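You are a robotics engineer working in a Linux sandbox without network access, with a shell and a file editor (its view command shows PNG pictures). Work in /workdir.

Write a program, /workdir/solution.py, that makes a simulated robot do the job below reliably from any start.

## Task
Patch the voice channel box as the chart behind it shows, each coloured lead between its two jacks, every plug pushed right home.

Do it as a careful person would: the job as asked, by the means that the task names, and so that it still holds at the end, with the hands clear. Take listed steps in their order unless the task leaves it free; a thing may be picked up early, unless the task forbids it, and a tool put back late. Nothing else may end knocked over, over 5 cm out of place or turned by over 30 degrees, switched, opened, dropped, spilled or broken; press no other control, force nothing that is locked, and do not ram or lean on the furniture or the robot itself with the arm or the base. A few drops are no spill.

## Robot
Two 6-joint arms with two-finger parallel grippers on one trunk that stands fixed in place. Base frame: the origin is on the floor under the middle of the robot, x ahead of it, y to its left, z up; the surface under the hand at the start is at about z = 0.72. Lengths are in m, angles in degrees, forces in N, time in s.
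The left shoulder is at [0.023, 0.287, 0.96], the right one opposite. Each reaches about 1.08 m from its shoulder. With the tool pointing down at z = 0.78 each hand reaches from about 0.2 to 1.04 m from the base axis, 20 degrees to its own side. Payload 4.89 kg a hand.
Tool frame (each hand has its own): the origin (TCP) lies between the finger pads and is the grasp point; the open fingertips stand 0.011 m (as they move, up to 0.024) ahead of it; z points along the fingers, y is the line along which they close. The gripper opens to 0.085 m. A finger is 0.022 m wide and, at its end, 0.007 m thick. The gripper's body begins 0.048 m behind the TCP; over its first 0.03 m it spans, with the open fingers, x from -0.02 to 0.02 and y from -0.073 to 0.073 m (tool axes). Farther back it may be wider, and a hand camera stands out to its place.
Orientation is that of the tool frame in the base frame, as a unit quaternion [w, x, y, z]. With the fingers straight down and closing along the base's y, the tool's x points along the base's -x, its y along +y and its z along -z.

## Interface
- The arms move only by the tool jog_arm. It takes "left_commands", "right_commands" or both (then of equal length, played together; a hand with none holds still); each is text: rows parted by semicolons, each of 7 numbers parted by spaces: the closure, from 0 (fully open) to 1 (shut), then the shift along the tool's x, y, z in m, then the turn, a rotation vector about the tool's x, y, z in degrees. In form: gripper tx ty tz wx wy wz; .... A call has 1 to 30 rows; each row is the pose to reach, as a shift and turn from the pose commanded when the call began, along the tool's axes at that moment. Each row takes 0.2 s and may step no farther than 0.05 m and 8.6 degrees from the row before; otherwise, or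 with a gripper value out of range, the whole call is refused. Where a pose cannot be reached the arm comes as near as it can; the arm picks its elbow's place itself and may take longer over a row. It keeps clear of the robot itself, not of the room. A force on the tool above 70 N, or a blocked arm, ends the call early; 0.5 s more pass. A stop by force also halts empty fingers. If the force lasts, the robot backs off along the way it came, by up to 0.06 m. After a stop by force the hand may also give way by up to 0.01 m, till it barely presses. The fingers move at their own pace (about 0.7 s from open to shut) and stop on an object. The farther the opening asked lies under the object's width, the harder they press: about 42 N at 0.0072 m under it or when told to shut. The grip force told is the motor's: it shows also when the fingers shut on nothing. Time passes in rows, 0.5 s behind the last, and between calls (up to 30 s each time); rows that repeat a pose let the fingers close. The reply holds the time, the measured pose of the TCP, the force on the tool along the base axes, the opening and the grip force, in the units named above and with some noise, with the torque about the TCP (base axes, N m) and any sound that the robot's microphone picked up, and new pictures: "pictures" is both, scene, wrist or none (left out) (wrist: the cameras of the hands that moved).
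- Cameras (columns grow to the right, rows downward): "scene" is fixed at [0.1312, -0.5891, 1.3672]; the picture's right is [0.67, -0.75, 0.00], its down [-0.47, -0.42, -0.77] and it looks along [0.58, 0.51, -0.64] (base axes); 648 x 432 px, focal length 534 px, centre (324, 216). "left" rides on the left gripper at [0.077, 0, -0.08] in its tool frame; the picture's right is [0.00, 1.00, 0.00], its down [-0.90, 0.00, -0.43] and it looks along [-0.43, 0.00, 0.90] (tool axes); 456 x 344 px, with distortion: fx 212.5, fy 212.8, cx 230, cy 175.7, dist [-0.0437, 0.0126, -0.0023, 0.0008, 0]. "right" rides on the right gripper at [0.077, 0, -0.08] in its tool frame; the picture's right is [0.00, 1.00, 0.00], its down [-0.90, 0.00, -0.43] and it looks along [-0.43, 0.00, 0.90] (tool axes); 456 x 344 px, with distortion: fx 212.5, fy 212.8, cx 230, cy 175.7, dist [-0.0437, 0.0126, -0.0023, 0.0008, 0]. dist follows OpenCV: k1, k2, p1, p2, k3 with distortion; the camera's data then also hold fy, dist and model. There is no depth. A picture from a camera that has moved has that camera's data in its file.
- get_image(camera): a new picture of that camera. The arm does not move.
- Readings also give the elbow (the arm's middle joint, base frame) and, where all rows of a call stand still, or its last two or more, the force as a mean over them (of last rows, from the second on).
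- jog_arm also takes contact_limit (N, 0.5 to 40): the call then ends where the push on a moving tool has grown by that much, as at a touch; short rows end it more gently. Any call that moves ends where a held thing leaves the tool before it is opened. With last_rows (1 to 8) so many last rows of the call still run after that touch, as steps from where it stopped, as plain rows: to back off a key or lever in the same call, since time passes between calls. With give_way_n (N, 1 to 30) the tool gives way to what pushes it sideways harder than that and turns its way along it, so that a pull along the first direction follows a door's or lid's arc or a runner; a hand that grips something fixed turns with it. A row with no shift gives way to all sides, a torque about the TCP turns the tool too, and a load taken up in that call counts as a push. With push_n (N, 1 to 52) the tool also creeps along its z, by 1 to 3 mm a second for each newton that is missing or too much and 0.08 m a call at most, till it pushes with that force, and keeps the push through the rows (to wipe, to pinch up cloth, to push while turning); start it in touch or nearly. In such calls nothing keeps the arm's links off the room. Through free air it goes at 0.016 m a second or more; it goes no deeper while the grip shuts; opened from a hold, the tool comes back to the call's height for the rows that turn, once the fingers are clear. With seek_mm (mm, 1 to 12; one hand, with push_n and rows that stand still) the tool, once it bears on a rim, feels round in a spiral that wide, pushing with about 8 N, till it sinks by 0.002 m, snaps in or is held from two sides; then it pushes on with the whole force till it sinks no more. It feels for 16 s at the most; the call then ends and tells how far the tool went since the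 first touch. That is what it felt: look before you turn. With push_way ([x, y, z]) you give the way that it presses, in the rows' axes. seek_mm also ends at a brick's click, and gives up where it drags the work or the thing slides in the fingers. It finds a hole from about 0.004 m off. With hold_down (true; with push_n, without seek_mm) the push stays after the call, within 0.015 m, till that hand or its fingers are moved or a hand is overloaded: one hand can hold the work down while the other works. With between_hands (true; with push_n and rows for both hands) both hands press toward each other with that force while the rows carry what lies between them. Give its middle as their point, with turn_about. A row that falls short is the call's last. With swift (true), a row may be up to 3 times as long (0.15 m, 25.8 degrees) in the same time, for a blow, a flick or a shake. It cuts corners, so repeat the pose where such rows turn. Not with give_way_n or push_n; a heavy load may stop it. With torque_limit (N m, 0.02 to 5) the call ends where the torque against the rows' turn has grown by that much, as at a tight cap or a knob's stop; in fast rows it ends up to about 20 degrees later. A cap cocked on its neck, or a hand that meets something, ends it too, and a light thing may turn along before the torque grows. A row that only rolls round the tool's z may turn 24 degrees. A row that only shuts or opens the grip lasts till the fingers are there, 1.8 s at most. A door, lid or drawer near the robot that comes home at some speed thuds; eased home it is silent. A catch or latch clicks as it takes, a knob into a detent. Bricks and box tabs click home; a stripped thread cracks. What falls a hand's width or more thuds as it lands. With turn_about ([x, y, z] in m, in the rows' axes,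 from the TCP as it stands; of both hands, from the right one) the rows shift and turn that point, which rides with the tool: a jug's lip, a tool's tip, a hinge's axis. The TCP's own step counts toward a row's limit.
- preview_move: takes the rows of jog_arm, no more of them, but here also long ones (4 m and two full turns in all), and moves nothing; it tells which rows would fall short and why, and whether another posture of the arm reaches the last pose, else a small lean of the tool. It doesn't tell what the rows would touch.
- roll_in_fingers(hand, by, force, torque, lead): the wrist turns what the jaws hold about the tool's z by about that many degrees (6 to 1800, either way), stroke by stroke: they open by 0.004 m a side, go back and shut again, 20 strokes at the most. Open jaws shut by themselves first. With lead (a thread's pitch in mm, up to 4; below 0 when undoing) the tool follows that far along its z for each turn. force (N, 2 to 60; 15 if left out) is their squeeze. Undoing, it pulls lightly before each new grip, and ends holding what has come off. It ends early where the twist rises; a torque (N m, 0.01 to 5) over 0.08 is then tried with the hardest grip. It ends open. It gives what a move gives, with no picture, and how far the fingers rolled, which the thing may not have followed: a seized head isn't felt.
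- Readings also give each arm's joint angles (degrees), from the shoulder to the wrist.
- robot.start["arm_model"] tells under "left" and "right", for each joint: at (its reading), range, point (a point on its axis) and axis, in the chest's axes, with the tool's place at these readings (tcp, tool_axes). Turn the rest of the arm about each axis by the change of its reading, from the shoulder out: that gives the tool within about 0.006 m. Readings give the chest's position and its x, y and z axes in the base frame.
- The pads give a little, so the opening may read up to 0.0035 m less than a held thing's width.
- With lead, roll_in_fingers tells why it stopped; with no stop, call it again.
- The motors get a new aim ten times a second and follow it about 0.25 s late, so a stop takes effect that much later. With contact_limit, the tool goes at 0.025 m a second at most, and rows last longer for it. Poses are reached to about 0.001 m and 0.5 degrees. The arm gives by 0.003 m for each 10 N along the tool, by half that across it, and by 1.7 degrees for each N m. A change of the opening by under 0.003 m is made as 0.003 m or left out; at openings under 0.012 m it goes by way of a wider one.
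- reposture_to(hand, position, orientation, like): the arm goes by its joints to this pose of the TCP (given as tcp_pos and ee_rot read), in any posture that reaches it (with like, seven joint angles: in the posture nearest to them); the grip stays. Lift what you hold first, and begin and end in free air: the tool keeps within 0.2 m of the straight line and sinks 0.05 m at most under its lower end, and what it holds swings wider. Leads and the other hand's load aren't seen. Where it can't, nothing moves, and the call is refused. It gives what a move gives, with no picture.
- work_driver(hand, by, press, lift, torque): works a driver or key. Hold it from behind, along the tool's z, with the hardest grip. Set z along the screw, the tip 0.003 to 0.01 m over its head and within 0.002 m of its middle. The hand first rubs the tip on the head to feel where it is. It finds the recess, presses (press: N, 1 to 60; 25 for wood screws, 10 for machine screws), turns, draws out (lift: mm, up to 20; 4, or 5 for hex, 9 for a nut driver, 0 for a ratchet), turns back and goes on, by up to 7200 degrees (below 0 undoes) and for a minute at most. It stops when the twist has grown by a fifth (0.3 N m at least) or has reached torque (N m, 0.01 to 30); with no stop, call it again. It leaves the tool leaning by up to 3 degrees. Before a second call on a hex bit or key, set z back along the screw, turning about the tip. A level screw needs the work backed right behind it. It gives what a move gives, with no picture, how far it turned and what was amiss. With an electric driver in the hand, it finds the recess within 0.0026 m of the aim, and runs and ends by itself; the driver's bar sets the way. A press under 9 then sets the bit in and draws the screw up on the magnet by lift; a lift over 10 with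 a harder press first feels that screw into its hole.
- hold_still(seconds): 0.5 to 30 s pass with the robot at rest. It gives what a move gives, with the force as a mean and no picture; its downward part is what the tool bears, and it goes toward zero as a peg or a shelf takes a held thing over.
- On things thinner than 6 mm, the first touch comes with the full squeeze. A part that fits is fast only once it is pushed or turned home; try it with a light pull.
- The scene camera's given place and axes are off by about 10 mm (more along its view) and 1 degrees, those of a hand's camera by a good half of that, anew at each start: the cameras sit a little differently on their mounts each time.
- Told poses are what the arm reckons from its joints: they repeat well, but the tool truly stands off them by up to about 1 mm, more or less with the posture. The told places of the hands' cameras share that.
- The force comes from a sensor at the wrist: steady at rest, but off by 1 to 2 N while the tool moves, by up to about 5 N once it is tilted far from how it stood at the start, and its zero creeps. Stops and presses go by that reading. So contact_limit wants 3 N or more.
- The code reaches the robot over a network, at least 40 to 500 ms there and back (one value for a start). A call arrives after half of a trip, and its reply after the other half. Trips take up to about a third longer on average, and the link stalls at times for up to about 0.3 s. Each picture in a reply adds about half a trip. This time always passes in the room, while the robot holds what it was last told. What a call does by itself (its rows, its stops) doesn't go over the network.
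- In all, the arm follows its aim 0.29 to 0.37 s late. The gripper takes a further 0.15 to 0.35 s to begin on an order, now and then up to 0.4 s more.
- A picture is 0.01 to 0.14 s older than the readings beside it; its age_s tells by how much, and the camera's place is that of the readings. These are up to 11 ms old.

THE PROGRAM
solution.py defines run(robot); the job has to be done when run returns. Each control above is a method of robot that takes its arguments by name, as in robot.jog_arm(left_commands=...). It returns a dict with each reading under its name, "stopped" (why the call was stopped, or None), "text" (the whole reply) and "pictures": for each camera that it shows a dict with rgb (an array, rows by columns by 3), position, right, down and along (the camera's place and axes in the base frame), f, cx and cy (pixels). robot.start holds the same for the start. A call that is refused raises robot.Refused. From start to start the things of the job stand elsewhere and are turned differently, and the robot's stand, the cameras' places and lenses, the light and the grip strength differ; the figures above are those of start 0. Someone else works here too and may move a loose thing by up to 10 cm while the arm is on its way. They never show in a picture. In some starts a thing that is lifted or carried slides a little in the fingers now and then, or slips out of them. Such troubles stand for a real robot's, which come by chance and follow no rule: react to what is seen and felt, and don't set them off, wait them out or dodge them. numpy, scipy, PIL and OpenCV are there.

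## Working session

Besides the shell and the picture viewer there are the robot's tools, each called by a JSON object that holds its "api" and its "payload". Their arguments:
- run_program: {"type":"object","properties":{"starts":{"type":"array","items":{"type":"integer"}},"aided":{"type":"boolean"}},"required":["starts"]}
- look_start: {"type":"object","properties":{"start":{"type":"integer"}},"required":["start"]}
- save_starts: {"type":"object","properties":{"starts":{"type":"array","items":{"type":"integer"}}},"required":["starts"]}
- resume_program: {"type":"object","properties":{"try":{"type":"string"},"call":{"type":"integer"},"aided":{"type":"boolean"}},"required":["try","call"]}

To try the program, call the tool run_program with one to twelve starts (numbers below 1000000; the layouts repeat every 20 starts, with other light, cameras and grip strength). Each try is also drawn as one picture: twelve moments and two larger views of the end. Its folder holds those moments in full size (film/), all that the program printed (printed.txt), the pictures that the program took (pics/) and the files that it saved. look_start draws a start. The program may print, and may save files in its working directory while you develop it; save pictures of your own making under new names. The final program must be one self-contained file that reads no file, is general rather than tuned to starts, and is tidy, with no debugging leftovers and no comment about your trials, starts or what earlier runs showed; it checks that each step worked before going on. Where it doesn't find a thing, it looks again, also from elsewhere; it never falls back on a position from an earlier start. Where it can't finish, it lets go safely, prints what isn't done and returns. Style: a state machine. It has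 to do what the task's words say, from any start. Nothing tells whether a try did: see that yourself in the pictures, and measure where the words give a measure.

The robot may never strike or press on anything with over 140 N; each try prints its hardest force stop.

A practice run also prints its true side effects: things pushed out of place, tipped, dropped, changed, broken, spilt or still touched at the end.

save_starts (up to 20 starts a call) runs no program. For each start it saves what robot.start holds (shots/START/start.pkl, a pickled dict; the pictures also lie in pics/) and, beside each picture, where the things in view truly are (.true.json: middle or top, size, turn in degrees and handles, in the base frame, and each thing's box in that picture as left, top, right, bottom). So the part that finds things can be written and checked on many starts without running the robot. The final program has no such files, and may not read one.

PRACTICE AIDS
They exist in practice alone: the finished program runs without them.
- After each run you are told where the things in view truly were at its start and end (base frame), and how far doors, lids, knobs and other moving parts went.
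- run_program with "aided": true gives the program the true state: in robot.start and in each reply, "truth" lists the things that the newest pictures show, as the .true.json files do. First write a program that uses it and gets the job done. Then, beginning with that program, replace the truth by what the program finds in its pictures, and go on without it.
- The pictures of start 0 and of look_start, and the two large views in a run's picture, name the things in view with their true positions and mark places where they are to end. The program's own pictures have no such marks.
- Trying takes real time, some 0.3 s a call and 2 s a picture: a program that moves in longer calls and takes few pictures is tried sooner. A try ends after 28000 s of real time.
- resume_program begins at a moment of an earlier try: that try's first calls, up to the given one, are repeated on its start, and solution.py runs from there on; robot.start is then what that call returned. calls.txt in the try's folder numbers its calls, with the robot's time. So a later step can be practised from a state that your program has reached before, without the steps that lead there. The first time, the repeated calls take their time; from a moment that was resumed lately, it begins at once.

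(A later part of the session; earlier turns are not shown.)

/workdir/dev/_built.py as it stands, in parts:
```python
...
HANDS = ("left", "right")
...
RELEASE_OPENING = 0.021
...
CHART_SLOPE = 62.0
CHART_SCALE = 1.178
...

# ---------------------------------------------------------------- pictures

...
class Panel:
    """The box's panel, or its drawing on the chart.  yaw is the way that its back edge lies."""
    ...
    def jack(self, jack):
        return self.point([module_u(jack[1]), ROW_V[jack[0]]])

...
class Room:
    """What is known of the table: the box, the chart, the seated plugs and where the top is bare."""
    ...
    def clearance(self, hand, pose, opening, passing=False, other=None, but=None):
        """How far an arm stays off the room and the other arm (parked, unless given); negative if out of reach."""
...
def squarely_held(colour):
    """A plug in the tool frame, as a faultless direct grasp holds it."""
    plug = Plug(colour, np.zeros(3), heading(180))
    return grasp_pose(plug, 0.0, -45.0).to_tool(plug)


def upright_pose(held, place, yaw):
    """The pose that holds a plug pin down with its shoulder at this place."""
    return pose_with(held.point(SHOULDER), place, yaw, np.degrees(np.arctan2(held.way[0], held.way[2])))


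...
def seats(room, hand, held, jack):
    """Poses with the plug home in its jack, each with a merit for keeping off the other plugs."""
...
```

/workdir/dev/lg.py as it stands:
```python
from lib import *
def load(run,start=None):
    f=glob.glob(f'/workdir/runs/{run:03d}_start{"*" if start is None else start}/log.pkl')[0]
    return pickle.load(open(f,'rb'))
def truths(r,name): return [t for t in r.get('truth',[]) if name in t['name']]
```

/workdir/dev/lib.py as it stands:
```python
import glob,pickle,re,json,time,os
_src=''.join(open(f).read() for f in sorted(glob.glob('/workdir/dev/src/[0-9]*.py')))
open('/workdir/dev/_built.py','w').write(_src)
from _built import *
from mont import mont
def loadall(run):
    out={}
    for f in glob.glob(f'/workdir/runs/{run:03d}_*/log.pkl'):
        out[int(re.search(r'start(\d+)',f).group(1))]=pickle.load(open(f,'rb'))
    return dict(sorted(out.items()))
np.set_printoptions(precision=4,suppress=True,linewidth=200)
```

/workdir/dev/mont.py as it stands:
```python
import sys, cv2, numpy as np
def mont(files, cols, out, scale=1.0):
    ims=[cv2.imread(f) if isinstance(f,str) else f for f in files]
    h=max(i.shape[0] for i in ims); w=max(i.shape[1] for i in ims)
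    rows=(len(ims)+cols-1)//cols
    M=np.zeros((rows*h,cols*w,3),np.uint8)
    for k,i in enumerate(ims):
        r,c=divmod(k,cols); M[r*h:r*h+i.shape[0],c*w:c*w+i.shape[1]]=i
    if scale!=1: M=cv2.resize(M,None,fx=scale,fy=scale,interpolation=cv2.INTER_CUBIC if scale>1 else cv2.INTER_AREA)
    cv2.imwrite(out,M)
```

```bash
cd /workdir/dev; cat > x5.py <<'E'
from lg import *
import re,glob,collections
C=collections.Counter()
for f in sorted(glob.glob('/workdir/runs/0[234][0-9]*/log.pkl')):
    if int(f.split('/')[3][:3])>48: continue
    try: st,log=pickle.load(open(f,'rb'))
    except Exception as e: continue
    ctx=None
    for k,(n,tag,h,r) in enumerate(log):
        if 'ctx' in r: ctx=r['ctx']
        if 'snap' in str(r.get('heard','')) and 'truth' in r and ctx:
            F=r.get(h+'_mean force',r[h+'_force'])[2]
            p=np.array(r[h+'_tcp_pos']); out=[]; zs=[]
            for e in log[k:k+25]:
                T=[t for t in e[3].get('truth',[]) if t['name']==ctx['colour']+' jumper plug' and np.linalg.norm((np.array(t['centre'])-p)[:2])<0.035]
                if T:
                    t=min(T,key=lambda t:np.linalg.norm(np.array(t['centre'])-p)); z=round((t['centre'][2]-0.772)*1e3); zs.append(z); out.append(f"{e[1][:2]}{z}")
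            if zs: C[zs[min(5,len(zs)-1)]]+=1
            if zs and max(zs[1:8]+[0])>=1: print(f.split('/')[3],n,tag,ctx['colour'],F,' '.join(out))
print(C)
E
python x5.py | cut -c1-190
```

```text
021_start2 457 push yellow -0.2 pu1 re1 re1 re1 re1 re1 si1 si1 ch1 ch1 lo1 lo1 lo1 lo1 lo1 lo1 lo1 lo1 ai1 ai1 ai1 ai1 ai1 ai1 ai1
021_start2 510 push yellow 3.8 pu2 re2 re2 re2 re2 re2 si2 si2 ch2 ch2 lo2 lo2 lo2 lo2 lo2 lo2 lo2 lo2 lo2 lo2 ai2 ai2 ai2 ai2 ai2
026_start1 945 push red 22.28 pu0 re0 re0 re0 re0 re1 re1 re1 re1 re1 si1 si1 si1 si1 fi1
026_start2 120 push blue 27.5 pu0 re0 re0 re0 re0 re15
026_start2 747 push red 25.74 pu0 re0 re0 re0 re0 re8
026_start3 129 push blue 28.05 pu-1 re-1 re0 re0 re0 re10
026_start3 309 push white 1.7 pu0 re0 re0 re0 re0 re11
026_start3 457 push yellow 0.9 pu0 re0 re0 re0 re0 re7
026_start5 276 push white 1.7 pu0 re0 re0 re0 re0 re10
026_start5 418 push yellow 30.44 pu0 re0 re0 re0 re0 re6
035_start1 70 push blue 23.6 pu0 pu2 re2 re3 re3 re3 re3 ch3 ch3 ch3 lo3 lo3 lo3 lo3 lo3 lo3 lo3 lo3 lo3 lo3 ai3 ai3 ai3 ai3 ai3
038_start10 1133 push blue 1.4 pu0 pu0 re0 re0 gr0 sw34 sw99 sw31 sw29 sw30 sw31 sw30 sw31 sw30 sw31 sw31 sw30 en34 en20 pu20 pu-1 pu-1 pu-1 re0
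038_start16 431 push white 3.4 pu1 pu1 re1 re1 re1 re1 ch1 ch1 ch1 lo1 lo1 lo1 lo1 lo1 lo1 lo1 lo1 ai1 ai1 ai1 ai1 ai1 ai1 ai1 ai1
038_start16 545 push yellow 1.7 pu1 pu1 re3 re3 re3 re3 ch3 ch3 ch3 lo3 lo3 lo3 lo3 lo3 lo3 lo3 lo3 ai3 ai3 ai3 ai3 ai3 ai3 ai3 ai3
038_start19 1596 push blue 3.6 pu0 pu0 re0 re0 gr0 sw33 sw98 sw32 sw29 sw30 sw30 sw31 sw30 sw30 sw30 sw30 en34 en20 pu20 pu-1 pu0 pu0 re0
047_start10 348 push white 9.25 pu0 pu0 pu0 re0 re0 gr0 ma4 ma4 ma4 ma4 ma4 re4 re4 re4 re4 re4 re4 gr4 tw4 tw4 tw4 tw4 tw4 tw4 tw4
047_start10 886 push yellow 10.22 pu1 pu-1 pu-1 re0 re-1 gr0 ma4 ma4 ma4 ma4 ma4 re4 re4 re4 re4 re4 gr4 tw4 tw4 tw4 tw4 tw4 tw4 tw4 tw4
047_start10 1214 push red 11.1 pu0 pu0 pu0 re0 re0 gr0 ma5 ma5 ma5 ma5 ma5 re5 re5 re5 re5 re5 gr5 tw5 tw5 tw5 tw5 tw5 tw5 tw5 tw5
047_start10 1634 push red 22.05 pu1 pu1 re1 re1 gr1 pu1 pu1 pu1 pu0 pu0 pu0 pu0 pu0 pu-1 pu0 re0 re0 gr0 sw35 sw100 sw100 sw33 sw29 sw30 sw30
047_start16 387 push white 10.4 pu1 pu0 pu0 re0 re0 gr0 ma4 ma4 ma4 ma4 ma4 re4 re4 re4 re4 re5 gr5 tw5 tw5 tw5 tw5 tw5 tw5 tw5 tw5
047_start16 740 push yellow 15.38 pu0 pu0 pu0 re0 re0 gr0 ma5 ma5 ma5 ma5 ma5 re5 re5 re5 re5 re5 gr5 tw5 tw5 tw5 tw5 tw5 tw5 tw5 tw5
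047_start16 1550 push red 10.43 pu0 pu0 pu0 re0 re0 gr0 ma4 ma4 ma4 ma4 ma4
047_start19 364 push white 12.83 pu0 pu0 pu0 re0 re0 gr0 ma5 ma5 ma5 ma5 ma5 re5 re5 re5 re5 re5 re5 re5 gr5 tw5 tw5 tw5 tw5 tw5 tw5
047_start19 656 push yellow 10.37 pu0 pu0 pu0 re0 re0 gr0 ma5 ma5 ma5 ma5 ma5 ma5 ma5 ma5 ma5 re5 re5 re5 re5 re5 re5 gr5 tw5 tw5 tw5
047_start19 907 push red 13.79 pu0 pu0 pu0 re0 re0 gr0 ma4 ma4 ma4 ma4 ma4 re4 re4 re4 re4 re4 gr4 tw4 tw4 tw4 tw4 tw4 tw4 tw4 tw4
048_start103 331 push white 0.29 pu2 re2 re2 gr2 cl37 sw102 sw102 sw36 sw29 sw30 sw30 sw30 sw30 sw30 sw30 sw30 en35 en20 pu20 pu19 pu18 pu15 pu13
048_start16 678 push yellow 17.23 sw102 sw35 sw29 sw31
048_start16 730 push yellow 22.0 pu0 pu0 re0 re0 gr0 sw101 sw34 sw29 sw30
048_start16 1013 push yellow 27.76 pu0 pu0 re0 re0 gr0 cl34 sw99 sw99 sw32 sw29 sw30 sw32 sw31 sw31 sw30 sw30 sw30 sw30 en35 en20 pu20 pu19 pu18 pu17
Counter({0: 367, -1: 23, 1: 4, 10: 2, 3: 2, 34: 2, 2: 1, 15: 1, 8: 1, 11: 1, 7: 1, 6: 1, 33: 1, 102: 1, 31: 1, 101: 1})
```

```bash
cd /workdir/dev; cat lib.py | head -20; cat > x5.py <<'E'
from lib import *
room=Room(); room.box=Panel(np.array([0.69,0.0,0.766]),0.0); room.chart=Panel(np.array([0.93,0.0,0.878]),0.0,CHART_SLOPE,CHART_SCALE)
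W={'blue':[('OUT',3),('IN',5)],'white':[('OUT',4),('IN',3)],'yellow':[('OUT',2),('IN',4)],'red':[('OUT',0),('IN',2)]}
order=[j for c in W for j in W[c]]
held=squarely_held('blue')
for upto in (4,6,8):
    room.seated={j:'x' for j in order[:upto]}
    for j in order[:upto]:
        g=[max(room.clearance(h,upright_pose(held,room.box.jack(j),t),RELEASE_OPENING,but=j) for h in HANDS)*1e3 for t in range(-45,46,10)]
        m=max(m for h in HANDS for m,_ in seats(room,h,held,j))
        print(upto,j,' '.join(f'{x:4.0f}' for x in g),f'merit {m:.2f}')
E
python x5.py
```

```text
import glob,pickle,re,json,time,os
_src=''.join(open(f).read() for f in sorted(glob.glob('/workdir/dev/src/[0-9]*.py')))
open('/workdir/dev/_built.py','w').write(_src)
from _built import *
from mont import mont
def loadall(run):
    out={}
    for f in glob.glob(f'/workdir/runs/{run:03d}_*/log.pkl'):
        out[int(re.search(r'start(\d+)',f).group(1))]=pickle.load(open(f,'rb'))
    return dict(sorted(out.items()))
np.set_printoptions(precision=4,suppress=True,linewidth=200)
4 ('OUT', 3)   -8  -12  -11  -10   -5   -5  -10  -11  -12   -8 merit -0.52
4 ('IN', 5)   -1    8    8    8    8    8    8    8    8    8 merit 2.00
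4 ('OUT', 4)   -7   -1   -5  -13   -8   -8  -13   -5    0    4 merit -0.09
4 ('IN', 3)    8    8    8    8    8    8    8    8    8   -1 merit 2.00
6 ('OUT', 3)   -8  -12  -11  -10   -5   -8  -13  -11  -12   -8 merit -1.87
6 ('IN', 5)   -7   -1    6    8    8    8    8    8    8    8 merit 2.00
6 ('OUT', 4)   -8  -12  -11  -13   -8   -8  -13  -11  -12   -8 merit -2.35
6 ('IN', 3)    8    8    8    8    8    8    8    6   -1   -7 merit 2.00
6 ('OUT', 2)    8    8    8    7   -2   -8  -13   -5   -1   -7 merit 1.85
6 ('IN', 4)   -7   -1    6    8    8    8    8    6   -1   -7 merit 2.00
8 ('OUT', 3)   -8  -12  -11  -13   -8   -8  -13  -11  -12   -8 merit -2.35
8 ('IN', 5)   -7   -1    6    8    8    8    8    8    8    8 merit 2.00
8 ('OUT', 4)   -8  -12  -11  -13   -8   -8  -13  -11  -12   -8 merit -2.35
8 ('IN', 3)   -7   -1    6    8    8    8    8    6   -1   -7 merit 2.00
8 ('OUT', 2)   -8  -12  -11  -10   -5   -8  -13  -11  -12   -8 merit -1.87
8 ('IN', 4)   -7   -1    6    8    8    8    8    6   -1   -7 merit 2.00
8 ('OUT', 0)    8    8    8    8    8    8    8   -1    0   -1 merit 2.00
8 ('IN', 2)    8    8    8    8    8    8    8    6   -1   -7 merit 2.00
```

```bash
cd /workdir/runs; for d in 048_* 053_* 054_*; do python3 - $d <<'E'
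import re,sys
t=open(sys.argv[1]+'/notes.txt').read()
ev=re.findall(r"\] (sweep|twist) (\w+) \('(\w+)', (\d)\)|cord_cover (\w+) (0\.\d+)",t)
out=[]
for a,c,r,k,cc,v in ev:
    if a: out.append(f"{'T:' if a=='twist' else ''}{c[0]}{r[0]}{k}")
    elif float(v)>0.025: out[-1]+=f'({cc[0]})'
if out: print(sys.argv[1],' '.join(out[:14]))
E
done; cd ../dev; cat > x5.py <<'E'
from lg import *
ims=[]
for run,s in ((53,217),(54,301),(54,316),(53,209)):
    st,log=load(run,s); k=0
    for n,tag,h,r in log:
        if 'ctx' in r and tag=='sweep' and k<4:
            k+=1
            i=np.ascontiguousarray(np.asarray(r['pictures'][h]['rgb'])[::-1,::-1,::-1]); i=i[110:310,80:380].copy()
            i=cv2.resize(i,None,fx=1.3,fy=1.3,interpolation=cv2.INTER_CUBIC); cv2.putText(i,f'{s} {n}',(3,14),0,0.5,(0,255,255),1); ims.append(i)
mont(ims[:12],4,'z.png',1.0)
E
rm -f z.png; python x5.py
```

```text
048_start101 bO3
048_start103 wO4
048_start104 rI2 rI2 T:wI3 rI2
048_start106 wO4 rI2(y) rI2(y)
048_start119 wO4(b) rI2(y) rI2(y) T:yI4
048_start16 wO4 yO2 yO2 T:wI3 yI4(b) yO2
053_start209 rI2(y) rI2(y)
053_start212 rI2(y)
053_start216 rI2
053_start217 rO0 rO0 T:wI3 rO0
053_start218 bO3
053_start219 wO4(b)
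054_start301 yI4(b) yI4 T:wI3 yI4(b)
054_start302 wI3(b) yI4 yI4 rI2 rI2(b) T:bI5 rI2(b) rI2(b) T:bI5 rI2(b) rI2(b) T:bI5 rI2(b) rI2(b)
054_start316 wI3(b) wI3(b) T:bI5 wI3(b) yO2
054_start317 bO3
```

View /workdir/dev/z.png

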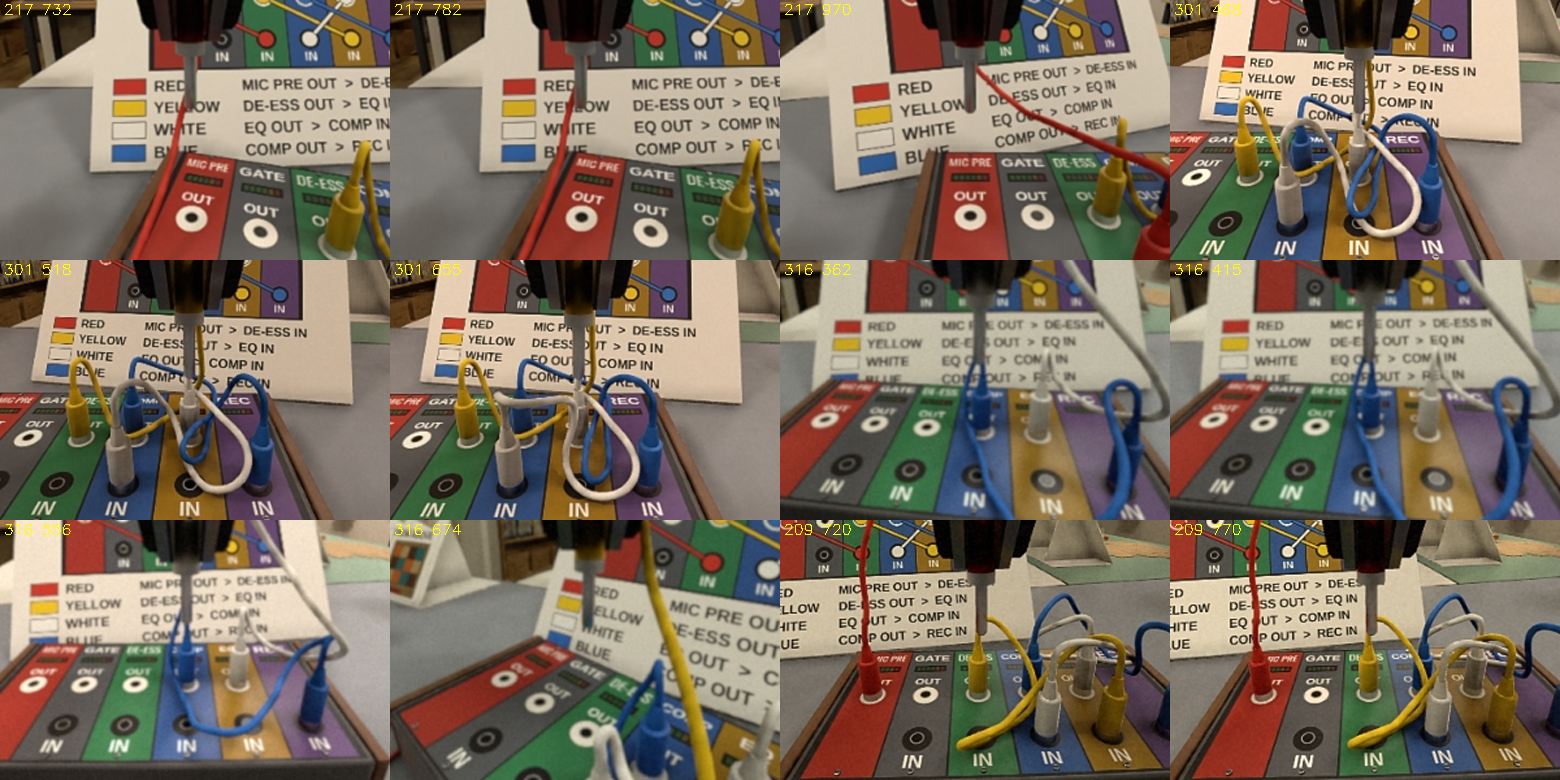

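```bash
cd /workdir/dev; ls; cat build.sh; wc -l src/*
```

```text
_built.py
a1.py
aim.pkl
base.py
build.sh
bx.py
cal5.pkl
crop.py
devtail.py
dp.py
e1.py
e2.py
e3.py
e4.py
e5.py
ed.py
ev.pkl
ev.py
eva.py
evv.py
geo.py
ih.py
ih2.py
jk.py
jv.py
lg.py
lib.py
m0.png
m1.png
m2.png
m3.png
mkset.py
mont.py
n.sh
ph.py
pk.py
resume.py
set.pkl
set38.pkl
sh.py
show.py
si.py
si2.py
si3.py
sides.py
src
src_v1
src_v2
src_v3_tandem
src_v4
src_v5
src_v6
src_v7
t1.py
t10.py
t11.py
t2.py
t3.py
t4.py
t5.py
t6.py
t7.py
t8.py
t9.py
tilt.py
tops.py
touch.pkl
tp.py
wd.py
wd2.py
white.pkl
x1.py
x2.py
x3.py
x4.py
x5.py
x6.py
z.png
z1.png
z2.png
z3.png
#!/bin/bash
# build.sh [extra file]: development build; build.sh final: the clean program
cd /workdir/dev
if [ "$1" = final ]; then cat src/[0-9]*.py > ../solution.py; else cat src/[0-9]*.py devtail.py $1 > ../solution.py; fi
python3 -c "import ast;ast.parse(open('/workdir/solution.py').read())" && wc -l ../solution.py
  116 src/10_head.py
   83 src/20_view.py
  201 src/30_panel.py
  200 src/40_plugs.py
  197 src/50_room.py
  114 src/60_arm.py
  234 src/70_plans.py
  540 src/80_job.py
 1685 total
```

```bash
cd /workdir/dev; cat src/80_job*
```

```text
# ---------------------------------------------------------------- the job

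class Job:
    """The state machine: each state is a method that does one step and returns the next state."""

    def __init__(self, robot):
        self.arms = {hand: Arm(robot, hand) for hand in HANDS}
        self.room = Room()
        self.wiring = {}
        self.home, self.doubted = set(), set()
        self.last_seen = {}
        self.tries = Counter()
        self.colour = self.jack = self.grasp = self.arm = self.held = self.seat = None
        self.once_gripped = self.in_the_way = None

    # ------------------------------------------------------------ helpers

    def other(self, arm):
        return self.arms[other_hand(arm.hand)]

    def arm_near(self, place):
        return self.arms["left" if place[1] > 0 else "right"]

    def anchor(self):
        """The jack in which the other plug of the lead in work stands, or None."""
        return next((jack for jack in self.wiring[self.colour] if jack in self.room.seated and jack != self.jack), None)

    def depth(self):
        """How far the held plug's tip should be under the panel."""
        return self.seat.place[2] + PIN - self.arm.pose.place[2]

    def count_as_empty(self):
        self.home.discard(self.jack)
        self.doubted.discard(self.jack)
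        self.room.seated.pop(self.jack)

    def standing_pose(self, yaw):
        """The pose that has the fingers round the plug in its jack, where it stands higher until it is home."""
        foot = self.room.box.jack(self.jack) + UP * STANDING * (self.jack not in self.home)
        return upright_pose(self.held, foot, yaw)

    def before_box(self):
        """The pose in front of the box from which the hand goes to its seat."""
        return self.seat.shifted(UP * LIFT_OVER_CORDS - heading(self.seat.yaw) * (0.13 - ROW_V[self.jack[0]]))

    def travel(self, arm, goal):
        margin, poses = route(self.room, arm, goal, self.other(arm))
        return all(arm.move(pose) for pose in poses) if margin > -0.02 else arm.feel_along(poses, 8)

    def park(self, arm):
        goal = parking_pose(arm.hand)
        if arm.pose.steps_to(goal, 0.01, 3.0) > 1 and not self.travel(arm, goal):
            arm.feel(arm.pose.shifted(heading(90 * SIDE[arm.hand]) * 0.08 + UP * 0.02), 5)
            self.travel(arm, goal)

    def look(self, arm, target, distance, yaw, tilt):
        """A picture of target from about this distance, or from farther where the hand needs more room."""
        self.park(self.other(arm))
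        arm.closure = 0.0
        poses = [camera_pose(target, distance + farther, yaw, tilt + steeper)
                 for farther in (0.0, 0.03, 0.06, 0.10, 0.14) for steeper in (0, 10, 20)]
        gaps = [min(self.room.clearance(arm.hand, pose, FULL_OPENING, True), 0.015) for pose in poses]
        if max(gaps) > 0:
            self.travel(arm, poses[int(np.argmax(gaps))])
        return arm.view()

    def look_twice(self, arm, target, distance, yaw=0.0):
        yaw -= 15 * SIDE[arm.hand]
        target = target + heading(yaw) * 0.1 * distance
        return [self.look(arm, target, distance, yaw, tilt) for tilt in (5, 33)]

    def is_loose(self, plug):
        room = self.room
        seated = [room.box.jack(jack) + UP * SHOULDER for jack in room.seated]
        return (room.to_box(plug.point(np.array([0.0, SHOULDER]))).min() > 0.003
                and room.to_chart(plug.middle) > 0.008 and plug.middle[2] > TABLE_Z
                and all(np.linalg.norm(plug.middle - middle) > 0.02 for middle in seated))

    def loose_plugs(self, views, middle, half, least):
        """A plug that does not lie on the table has to show more clearly, unless it was expected there."""
        return [plug for plug in find_plugs(views, self.colour, middle, half, least) if self.is_loose(plug)
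                and (plug.middle[2] < TABLE_Z + 0.015 or plug.score > least + 0.08
                     or np.linalg.norm(plug.middle - middle) < 0.008)]

    def search(self):
        """The loose plugs of the lead in work, sought first where they were last seen."""
        middle = self.room.box.middle
        places = [np.array([middle[0] + x, middle[1] + y, TABLE_Z])
                  for x, y in ((-0.05, 0.24), (-0.05, -0.24), (-0.18, 0.0), (0.05, 0.0))]
        if self.colour in self.last_seen:
            places.insert(0, self.last_seen[self.colour])
        yaw = (0, 35, -35)[self.tries["search", self.colour] % 3]
        for place in places:
            views = self.look_twice(self.arm_near(place), place, 0.38, yaw)
            self.room.map_table(views, self.colour)
            for rough in self.loose_plugs(views, place, (0.24, 0.28), 0.6)[:3]:
                views = self.look_twice(self.arm_near(rough.middle), rough.middle, 0.23, yaw)
                plugs = self.loose_plugs(views, rough.middle, (0.09, 0.09), 0.8)
                if plugs:
                    self.last_seen[self.colour] = plugs[0].middle
                    return plugs
        return []

    def plan_grasp(self, plugs):
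        self.grasp = best_grasp(self.room, plugs, HANDS)
        if self.grasp is None:
            self.tries["search", self.colour] += 1
            return self.choose
        self.arm = self.arms[self.grasp.hand]
        return self.aim

    def retry(self, what, most, state):
        self.tries[what] += 1
        return state if self.tries[what] <= most else self.finish

    def leave(self, ways, then):
        self.arm.leave(ways)
        return self.finish if self.arm.caught else then

    def leave_seat(self, then):
        arm = self.arm
        arm.grip(RELEASE_OPENING)
        return self.leave(ways_out(self.room, arm.hand, replace(self.seat, place=arm.pose.place)), then)

    # ------------------------------------------------------------ states

    def find_box(self):
        for hand, (y, tilt) in itertools.product(HANDS[::-1], ((0.0, 25), (0.12, 35), (-0.12, 15))):
            arm = self.arms[hand]
            self.room.box = find_box(self.look(arm, np.array([0.72, y, TABLE_Z]), 0.44, 0.0, tilt))
            if self.room.box is not None:
                return self.calibrate
        return self.finish

    def read_chart(self):
        box = self.room.box
        for hand, (yaw, tilt) in itertools.product(HANDS, ((0, 65), (20, 70), (-20, 60))):
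            view = self.look(self.arms[hand], box.middle + [0.22, 0.0, 0.13], 0.42, yaw, tilt)
            chart = find_chart(view, box)
            self.room.chart = chart or self.room.chart
            wiring = chart and read_wiring(view, chart)
            if wiring:
                self.wiring = {colour: wiring[colour] for colour in patching_order(wiring)}
                return self.survey
        return self.finish

    def calibrate(self):
        for hand in HANDS[::-1]:
            arm, box = self.arms[hand], self.room.box
            views, panels, result = [], [], None
            for yaw, tilt in ((0, 8), (35, 25), (0, 50), (-35, 25), (20, 40), (-20, 40), (0, 20)):
                view = self.look(arm, box.middle, 0.23, box.yaw + yaw, tilt)
                panel = find_box(view)
                if panel is not None:
                    views.append(view)
                    panels.append(panel)
                result = calibrate(views, panels) if len(views) >= 4 else None
                if result is not None:
                    break
            if result is None:
                return self.retry("calibrate", 3, self.find_box)
            arm.mount, self.room.box = result
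        return self.read_chart

    def survey(self):
        found = []
        for arm in self.arms.values():
            place = self.room.box.middle + [-0.06, 0.26 * SIDE[arm.hand], -PANEL_HEIGHT]
            views = self.look_twice(arm, place, 0.42)
            self.room.map_table(views)
            for self.colour in COLOURS:
                found += self.loose_plugs(views, place, (0.24, 0.28), 0.75)
        self.last_seen = {plug.colour: plug.middle for plug in sorted(found, key=lambda plug: plug.score)}
        return self.choose

    def choose(self):
        """Picks the next jack: a lead's empty ones first, then those whose plug is not home."""
        for colour, jacks in self.wiring.items():
            left = sorted((jack for jack in jacks if jack not in self.home),
                          key=lambda jack: (jack in self.room.seated, jack[0] == "IN"))
            if left and self.tries[colour] < MOST_TRIES:
                self.colour, self.jack, self.in_the_way = colour, left[0], colour
                self.tries[colour] += 1
                self.tries["push"] = 0
                return self.check_box
        return self.inspect

    def check_box(self):
        """Looks at the box, which may have been moved, and at the table in front of it."""
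        box = self.room.box
        arm = self.arm_near(self.last_seen.get(self.colour, box.middle))
        view = self.look(arm, box.middle - heading(box.yaw) * 0.05, 0.36, box.yaw, 22)
        self.room.map_table([view], self.colour)
        panel = find_box(view, box)
        if panel is None or panel.gap_to(box) > 0.0022:
            return self.measure_box
        return self.fetch()

    def measure_box(self):
        for (yaw, tilt), arm in itertools.product(((0, 15), (30, 25), (-30, 25)), self.arms.values()):
            rough = find_box(self.look(arm, self.room.box.middle, 0.40, yaw, tilt))
            panel = rough and find_box(self.look(arm, rough.middle, 0.24, rough.yaw + yaw, tilt), rough)
            if panel is not None:
                if panel.gap_to(self.room.box) > 0.0015:
                    self.room.box = panel
                return self.fetch()
        return self.retry("measure", 2, self.measure_box)

    def fetch(self):
        """Goes for the next plug; a lead whose loose end cannot be had is taken by its seated plug instead."""
        self.once_gripped = self.push
        if self.jack in self.room.seated:
            return self.reach_in
        self.tries["fetch", self.colour] += 1
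        if self.anchor() is not None and self.tries["fetch", self.colour] // 2 in (2, 4, 6):
            self.jack, self.once_gripped = self.anchor(), self.unplug
            return self.reach_in
        return self.locate

    def locate(self):
        self.tries["aim"] = 0
        return self.plan_grasp(self.search())

    def aim(self):
        """Measures the chosen plug from close by and brings the open hand before it."""
        arm, grasp = self.arm, self.grasp
        self.park(self.other(arm))
        arm.closure = 0.0
        views = [arm.view() for pose in side_lookouts(self.room, grasp) if self.travel(arm, pose)]
        if not self.travel(arm, grasp.lookout().shifted(UP * 0.04)) or not arm.feel(grasp.lookout(), 6):
            return self.give_up_grasp
        views.append(arm.view())
        plug = measure_plug(views, grasp.plug) if len(views) > 1 else fit_plug(views, grasp.plug, False)
        self.tries["aim"] += 1
        if plug.score < 0.7 or not self.is_loose(plug) or self.tries["aim"] > 3:
            return self.give_up_grasp
        if plug.gap_to(grasp.plug) > 0.008:
            arm.feel(arm.pose.shifted(UP * 0.04), 8)
            return self.plan_grasp([plug])
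        self.grasp = grasp.fitted_to(plug)
        return self.take

    def take(self):
        """Grips the plug and lifts it; the hand stands up at once, for slanted it would catch in loops near the box."""
        arm, pose = self.arm, self.grasp.pose
        arm.grip(GRASP_OPENING)
        if not arm.feel(pose.shifted(UP * 0.02), 6):
            return self.give_up_grasp
        arm.feel(pose.shifted(-UP * 0.003), 4, 0.002)
        short = arm.pose.place[2] - pose.place[2]
        if short > 0.004:
            return self.give_up_grasp
        arm.move(pose.shifted(UP * max(short + 0.0012, 0.0)))
        arm.grip(0.0)
        self.held = arm.pose.to_tool(self.grasp.plug)
        self.held.middle[1] = 0.0
        upright = within_reach(arm.hand, Pose(arm.pose.place + UP * 0.07 - self.grasp.plug.way * 0.02, pose.yaw, 0.0))
        if not arm.holds_something() or not arm.feel_along([arm.pose.shifted(UP * 0.03), upright], 8):
            self.room.failed_poses.append(pose)
            return self.let_go
        self.tries["fetch", self.colour] = 0
        return self.carry if self.grasp.direct and arm.holds_plug() else self.stage

    def give_up_grasp(self):
        self.room.failed_poses.append(self.grasp.pose)
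        self.tries["search", self.colour] += 1
        return self.withdraw

    def withdraw(self):
        return self.leave(ways_up(self.room, self.arm.hand, self.arm.pose), self.choose)

    def let_go(self):
        self.last_seen[self.colour] = self.arm.pose.place * [1, 1, 0] + UP * TABLE_Z
        self.arm.grip(max(GRASP_OPENING, self.arm.opening + 0.01))
        return self.withdraw

    def put_down(self):
        """After a carry that was stopped: lowers what the hand still holds until it touches, and lets go."""
        arm = self.arm
        if arm.holds_something():
            lower = [arm.pose.shifted(-UP * drop) for drop in np.arange(0.0, arm.pose.place[2] - TABLE_Z, 0.01)]
            least = min(self.room.clearance(arm.hand, arm.pose, arm.opening) - 0.005, 0.01)
            clear = itertools.takewhile(lambda pose: self.room.clearance(arm.hand, pose, arm.opening) > least, lower)
            arm.feel_along(list(clear)[-1:], 5)
        return self.let_go

    def lay_other_end(self, goal, landing):
        """Lifts the lead clear of the table and lowers it till its other plug touches down at landing."""
        arm = self.arm
        raised = within_reach(arm.hand, arm.pose.raised_to(0.95))
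        hang = within_reach(arm.hand, Pose(np.r_[raised.place[:2], HANG_HEIGHT], goal.yaw, goal.pitch))
        over = Pose(np.r_[landing[:2] - heading(goal.yaw)[:2] * 0.05, HANG_HEIGHT], goal.yaw, goal.pitch)
        if not (arm.feel_along([raised, hang], 12) and arm.move(over, 0.012)):
            return False
        arm.stand(10)
        return arm.move(over.shifted(UP * (TABLE_Z + 0.26 - HANG_HEIGHT)), 0.015)

    def straighten_cord(self, goal):
        """Draws the cord taut from its seated plug, for a bend in it would pull the held plug back to the box."""
        arm = self.arm
        slack, taut = taut_line(self.room, arm.hand, self.held, self.anchor(), goal)
        if not arm.feel_along([within_reach(arm.hand, arm.pose.raised_to(0.92)), slack], 8):
            return False
        arm.feel(taut, 3.5, 0.003)
        arm.stand(10)
        return arm.holds_something() and arm.feel_along([slack, goal.raised_to(0.88)], 8)

    def stage(self):
        """Lays the held plug in front of the box, where it can be taken directly."""
        arm, held = self.arm, self.held
        rest = best_of(resting_places(self.room, self.colour, self.anchor() or self.jack))
        yaw = own_yaw(arm.hand, bearing(-rest.way * np.sign(held.way[0])))
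        pitch = -np.degrees(np.arctan(held.way[2] / held.way[0]))
        goal = pose_with(held.middle, rest.middle, yaw, pitch)
        if self.anchor() is None:
            aside = np.sign(np.cross(rest.way, arm.pose.place - rest.middle)[2]) * np.cross(UP, rest.way)
            lifted = self.lay_other_end(goal, rest.point(-0.04) + aside * 0.14)
        else:
            lifted = self.straighten_cord(goal)
        if not (lifted and arm.feel(goal.shifted(UP * 0.04), 12)):
            return self.put_down
        arm.feel(goal.shifted(-UP * 0.002), 4)
        return self.let_go

    def carry(self):
        """Brings the plug before the box; a lead's other plug is left on the table in front, if it is still loose."""
        arm = self.arm
        if self.anchor() is None:
            self.seat, rest = seat_and_rest(self.room, arm.hand, self.held, self.jack)
            self.last_seen[self.colour] = rest.middle
            lifted = self.lay_other_end(self.seat, rest.point(0.02))
        else:
            self.seat = best_of(seats(self.room, arm.hand, self.held, self.jack))
            lifted = arm.feel(within_reach(arm.hand, arm.pose.raised_to(self.before_box().place[2])), 8)
        return self.line_up if lifted and arm.feel(self.before_box(), 8) and arm.holds_plug() else self.put_down

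    def line_up(self):
        """Makes sure that the box still stands where it stood, and takes the plug over the cords to its jack."""
        arm = self.arm
        panel = find_box(arm.view(), self.room.box)
        if panel is not None and panel.gap_to(self.room.box) > 0.005:
            self.room.box = panel
            self.seat = best_of(seats(self.room, arm.hand, self.held, self.jack))
        return self.enter if arm.feel(self.seat.shifted(UP * LIFT_OVER_CORDS), 8) else self.back_out

    def back_out(self):
        """Takes a plug that would not go in away from the box, to be grasped anew."""
        arm = self.arm
        if not arm.holds_something():
            return self.let_go
        arm.feel_along([arm.pose.raised_to(self.before_box().place[2]), self.before_box()], 8)
        return self.stage

    def enter(self):
        """Feels for the jack's mouth; each try allows for another turn of the plug in the fingers."""
        arm, held, yaw = self.arm, self.held, self.seat.yaw
        search, touches = MouthSearch(), []
        for _ in range(8):
            ahead, aside = search.best()
            self.held = Plug(held.colour, held.middle, Rotation.from_rotvec([0.0, ahead / TIP, 0.0]).apply(held.way))
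            self.seat = upright_pose(self.held, self.room.box.jack(self.jack) + heading(yaw + 90) * aside, yaw)
            above = self.seat.shifted(UP * LIFT_OVER_JACK)
            if not arm.feel(above, 9):
                break
            arm.tare()
            arm.feel(above.shifted(-UP * 0.015), 9, 0.001)
            if self.depth() > 0.007 or (touches and self.depth() > np.median(touches) + 0.0055):
                return self.push
            if not arm.holds_plug():
                break
            touches.append(self.depth())
            search.missed(ahead, aside, self.depth())
            arm.move(above)
        return self.back_out

    def press(self, distance):
        self.arm.move(replace(self.seat, place=self.arm.told_place - UP * distance))

    def push(self):
        """Pushes the plug in step by step.  It is home if it snaps in with ease, and not on a pinched cord."""
        arm = self.arm
        arm.heard = ""
        for _ in range(30):
            self.press(0.002)
            if "snap" in arm.heard or arm.stopped or arm.pressing() > HARD_PUSH or self.depth() > PIN + 0.008:
                break
        easy = arm.pressing() < EASY_PUSH and not arm.stopped
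        home = easy if "snap" in arm.heard else self.jack in self.doubted
        if easy:
            self.press(0.004)
        arm.move(replace(self.seat, place=arm.pose.place + UP * 0.001))
        if self.depth() < 0.010 and arm.holds_plug():
            return self.back_out
        self.room.seated[self.jack] = self.colour
        if home:
            self.home.add(self.jack)
            return self.release
        remedies = [self.push, self.clear_jack, self.push, self.clear_jack, self.push, self.make_way]
        self.once_gripped = remedies[self.tries["push"]]
        self.tries["push"] += 1
        return self.regrip

    def regrip(self):
        """Lets the plug stand in its jack and takes it anew, squarely and high enough to push it home."""
        arm = self.arm
        depth = min(self.depth(), 0.025)
        arm.grip(RELEASE_OPENING)
        self.held = squarely_held(self.colour)
        self.seat = upright_pose(self.held, self.room.box.jack(self.jack), self.seat.yaw)
        arm.feel(self.seat.shifted(UP * (PIN - depth)), 8)
        return self.grip_standing

    def draw_out(self, then):
        """Draws the gripped plug out of its jack; one that the cords tie down is pushed back for good."""
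        drawn = self.arm.feel(self.seat.shifted(UP * (LIFT_OVER_JACK + 0.005)), 18, 0.002)
        if self.arm.holds_plug() and not drawn:
            self.home.discard(self.jack)
            self.doubted.add(self.jack)
            return self.push
        self.count_as_empty()
        self.tries["fetch", self.colour] = 0
        return then if self.arm.holds_something() else self.release

    def clear_jack(self):
        return self.draw_out(self.sweep)

    def sweep(self):
        """Lifts the plug over the cord that lay under it, then sweeps the cords off the jack with its pin."""
        arm = self.arm
        self.tries["sweep"] += 1
        arm.feel(self.seat.shifted(UP * LIFT_OVER_CORDS), 4)
        view, foot = arm.view(), self.room.box.jack(self.jack)
        self.in_the_way = max({self.colour, *self.room.seated.values()},
                              key=lambda colour: cord_cover(view, colour, foot) - 0.02 * self.tries["twist", colour])
        beside = self.seat.shifted(heading(self.seat.yaw + 90) * 0.006 * (-1) ** self.tries["sweep"])
        if not arm.feel(beside.shifted(UP * (PIN + 0.008)), 8):
            return self.back_out
        arm.feel(beside.shifted(UP * (PIN - 0.008)), 4, 0.001)
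        self.held = replace(self.held, middle=self.held.point(-self.depth()))
        self.seat = upright_pose(self.held, foot, self.seat.yaw)
        skim = self.seat.shifted(UP * (PIN + 0.0008))
        arm.move(skim)
        for end in sweeps(self.room, arm.hand, skim, self.jack, 45 * self.tries["sweep"]):
            arm.feel(end, 4, 0.003)
            arm.move(skim, 0.006)
        return self.enter if arm.holds_plug() else self.back_out

    def make_way(self):
        """Leaves the plug standing clear of a cord that springs back under it, and goes for that cord's plug."""
        self.arm.feel(self.arm.pose.shifted(UP * STANDING), 20, 0.002)
        self.colour, self.once_gripped = self.in_the_way, self.twist
        self.jack = [jack for jack in self.wiring[self.colour] if jack in self.room.seated][-1]
        return self.leave_seat(self.reach_in)

    def swing(self, goal):
        """Swings the hand round the standing plug toward a yaw, as far as there is room; tells by how many degrees."""
        arm, start = self.arm, self.arm.pose.yaw
        for pose in map(self.standing_pose, np.linspace(start, goal, 7)[1:]):
            if self.room.clearance(arm.hand, pose, RELEASE_OPENING, but=self.jack) < 0.001 or not arm.feel(pose, 12):
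                break
        return abs(arm.pose.yaw - start)

    def twist(self):
        """Turns a seated plug about its axis, stroke by stroke, which draws its cord's loop away from where it lay."""
        self.tries["twist", self.colour] += 1
        turned = 0.0
        for _ in range(6):
            self.arm.grip(RELEASE_OPENING)
            self.swing(self.room.box.yaw + 40)
            self.arm.grip(0.0)
            turned += self.swing(max(self.room.box.yaw - 40, self.arm.pose.yaw - TWIST + turned))
            if turned > TWIST - 15:
                break
        self.arm.grip(RELEASE_OPENING)
        self.swing(self.seat.yaw)
        return self.release

    def reach_in(self):
        """Brings the open fingers round a plug that stands in its jack."""
        self.held = squarely_held(self.colour)
        self.arm, self.seat = best_of((merit, (arm, seat)) for arm in self.arms.values()
                                      for merit, seat in seats(self.room, arm.hand, self.held, self.jack))
        arm, around = self.arm, self.standing_pose(self.seat.yaw)
        self.park(self.other(arm))
        if not self.travel(arm, self.before_box().shifted(UP * 0.03)):
            return self.withdraw
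        arm.grip(GRASP_OPENING)
        if not arm.feel_along([around.backed(0.04).shifted(UP * 0.02 - heading(around.yaw) * 0.04),
                               around.backed(0.03), around], 8):
            self.room.failed_poses.append(self.seat)
            return self.release
        return self.grip_standing

    def grip_standing(self):
        self.arm.tare()
        self.arm.grip(0.0)
        if self.arm.opening > 0.005:
            return self.once_gripped
        self.count_as_empty()
        return self.release

    def unplug(self):
        """Draws a plug out again, so that its lead can be lifted and laid anew."""
        return self.draw_out(self.carry)

    def release(self):
        return self.leave_seat(self.choose)

    def inspect(self):
        """Looks at the box from three sides; a plug that does not show in its jack is taken in hand again."""
        box = self.room.box
        arm = self.arm_near(box.middle)
        views = [self.look(arm, box.middle + UP * 0.02, 0.27, box.yaw + yaw, 52) for yaw in (-35, 0, 35)]
        unseen = {jack for jack in self.home - self.doubted
                  if standing_score(views, self.room.seated[jack], box.jack(jack)) < 0}
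        self.home -= unseen
        self.doubted |= unseen
        return self.retry("inspect", 3, self.choose) if unseen else self.finish

    def finish(self):
        for arm in self.arms.values():
            if arm.caught:
                print(f"Not done: something holds the {arm.hand} hand back, so it stays where it is.")
            else:
                self.park(arm)
        if not self.wiring:
            print("Not done: the box or its chart could not be read, so no lead is patched.")
        for colour, jacks in self.wiring.items():
            for row, column in set(jacks) - self.home:
                print(f"Not done: the {colour} plug is not home in {MODULES[column]} {row}.")
        return None

    def run(self):
        state = self.find_box
        while state is not None:
            state = state()


def run(robot):
    Job(robot).run()
```

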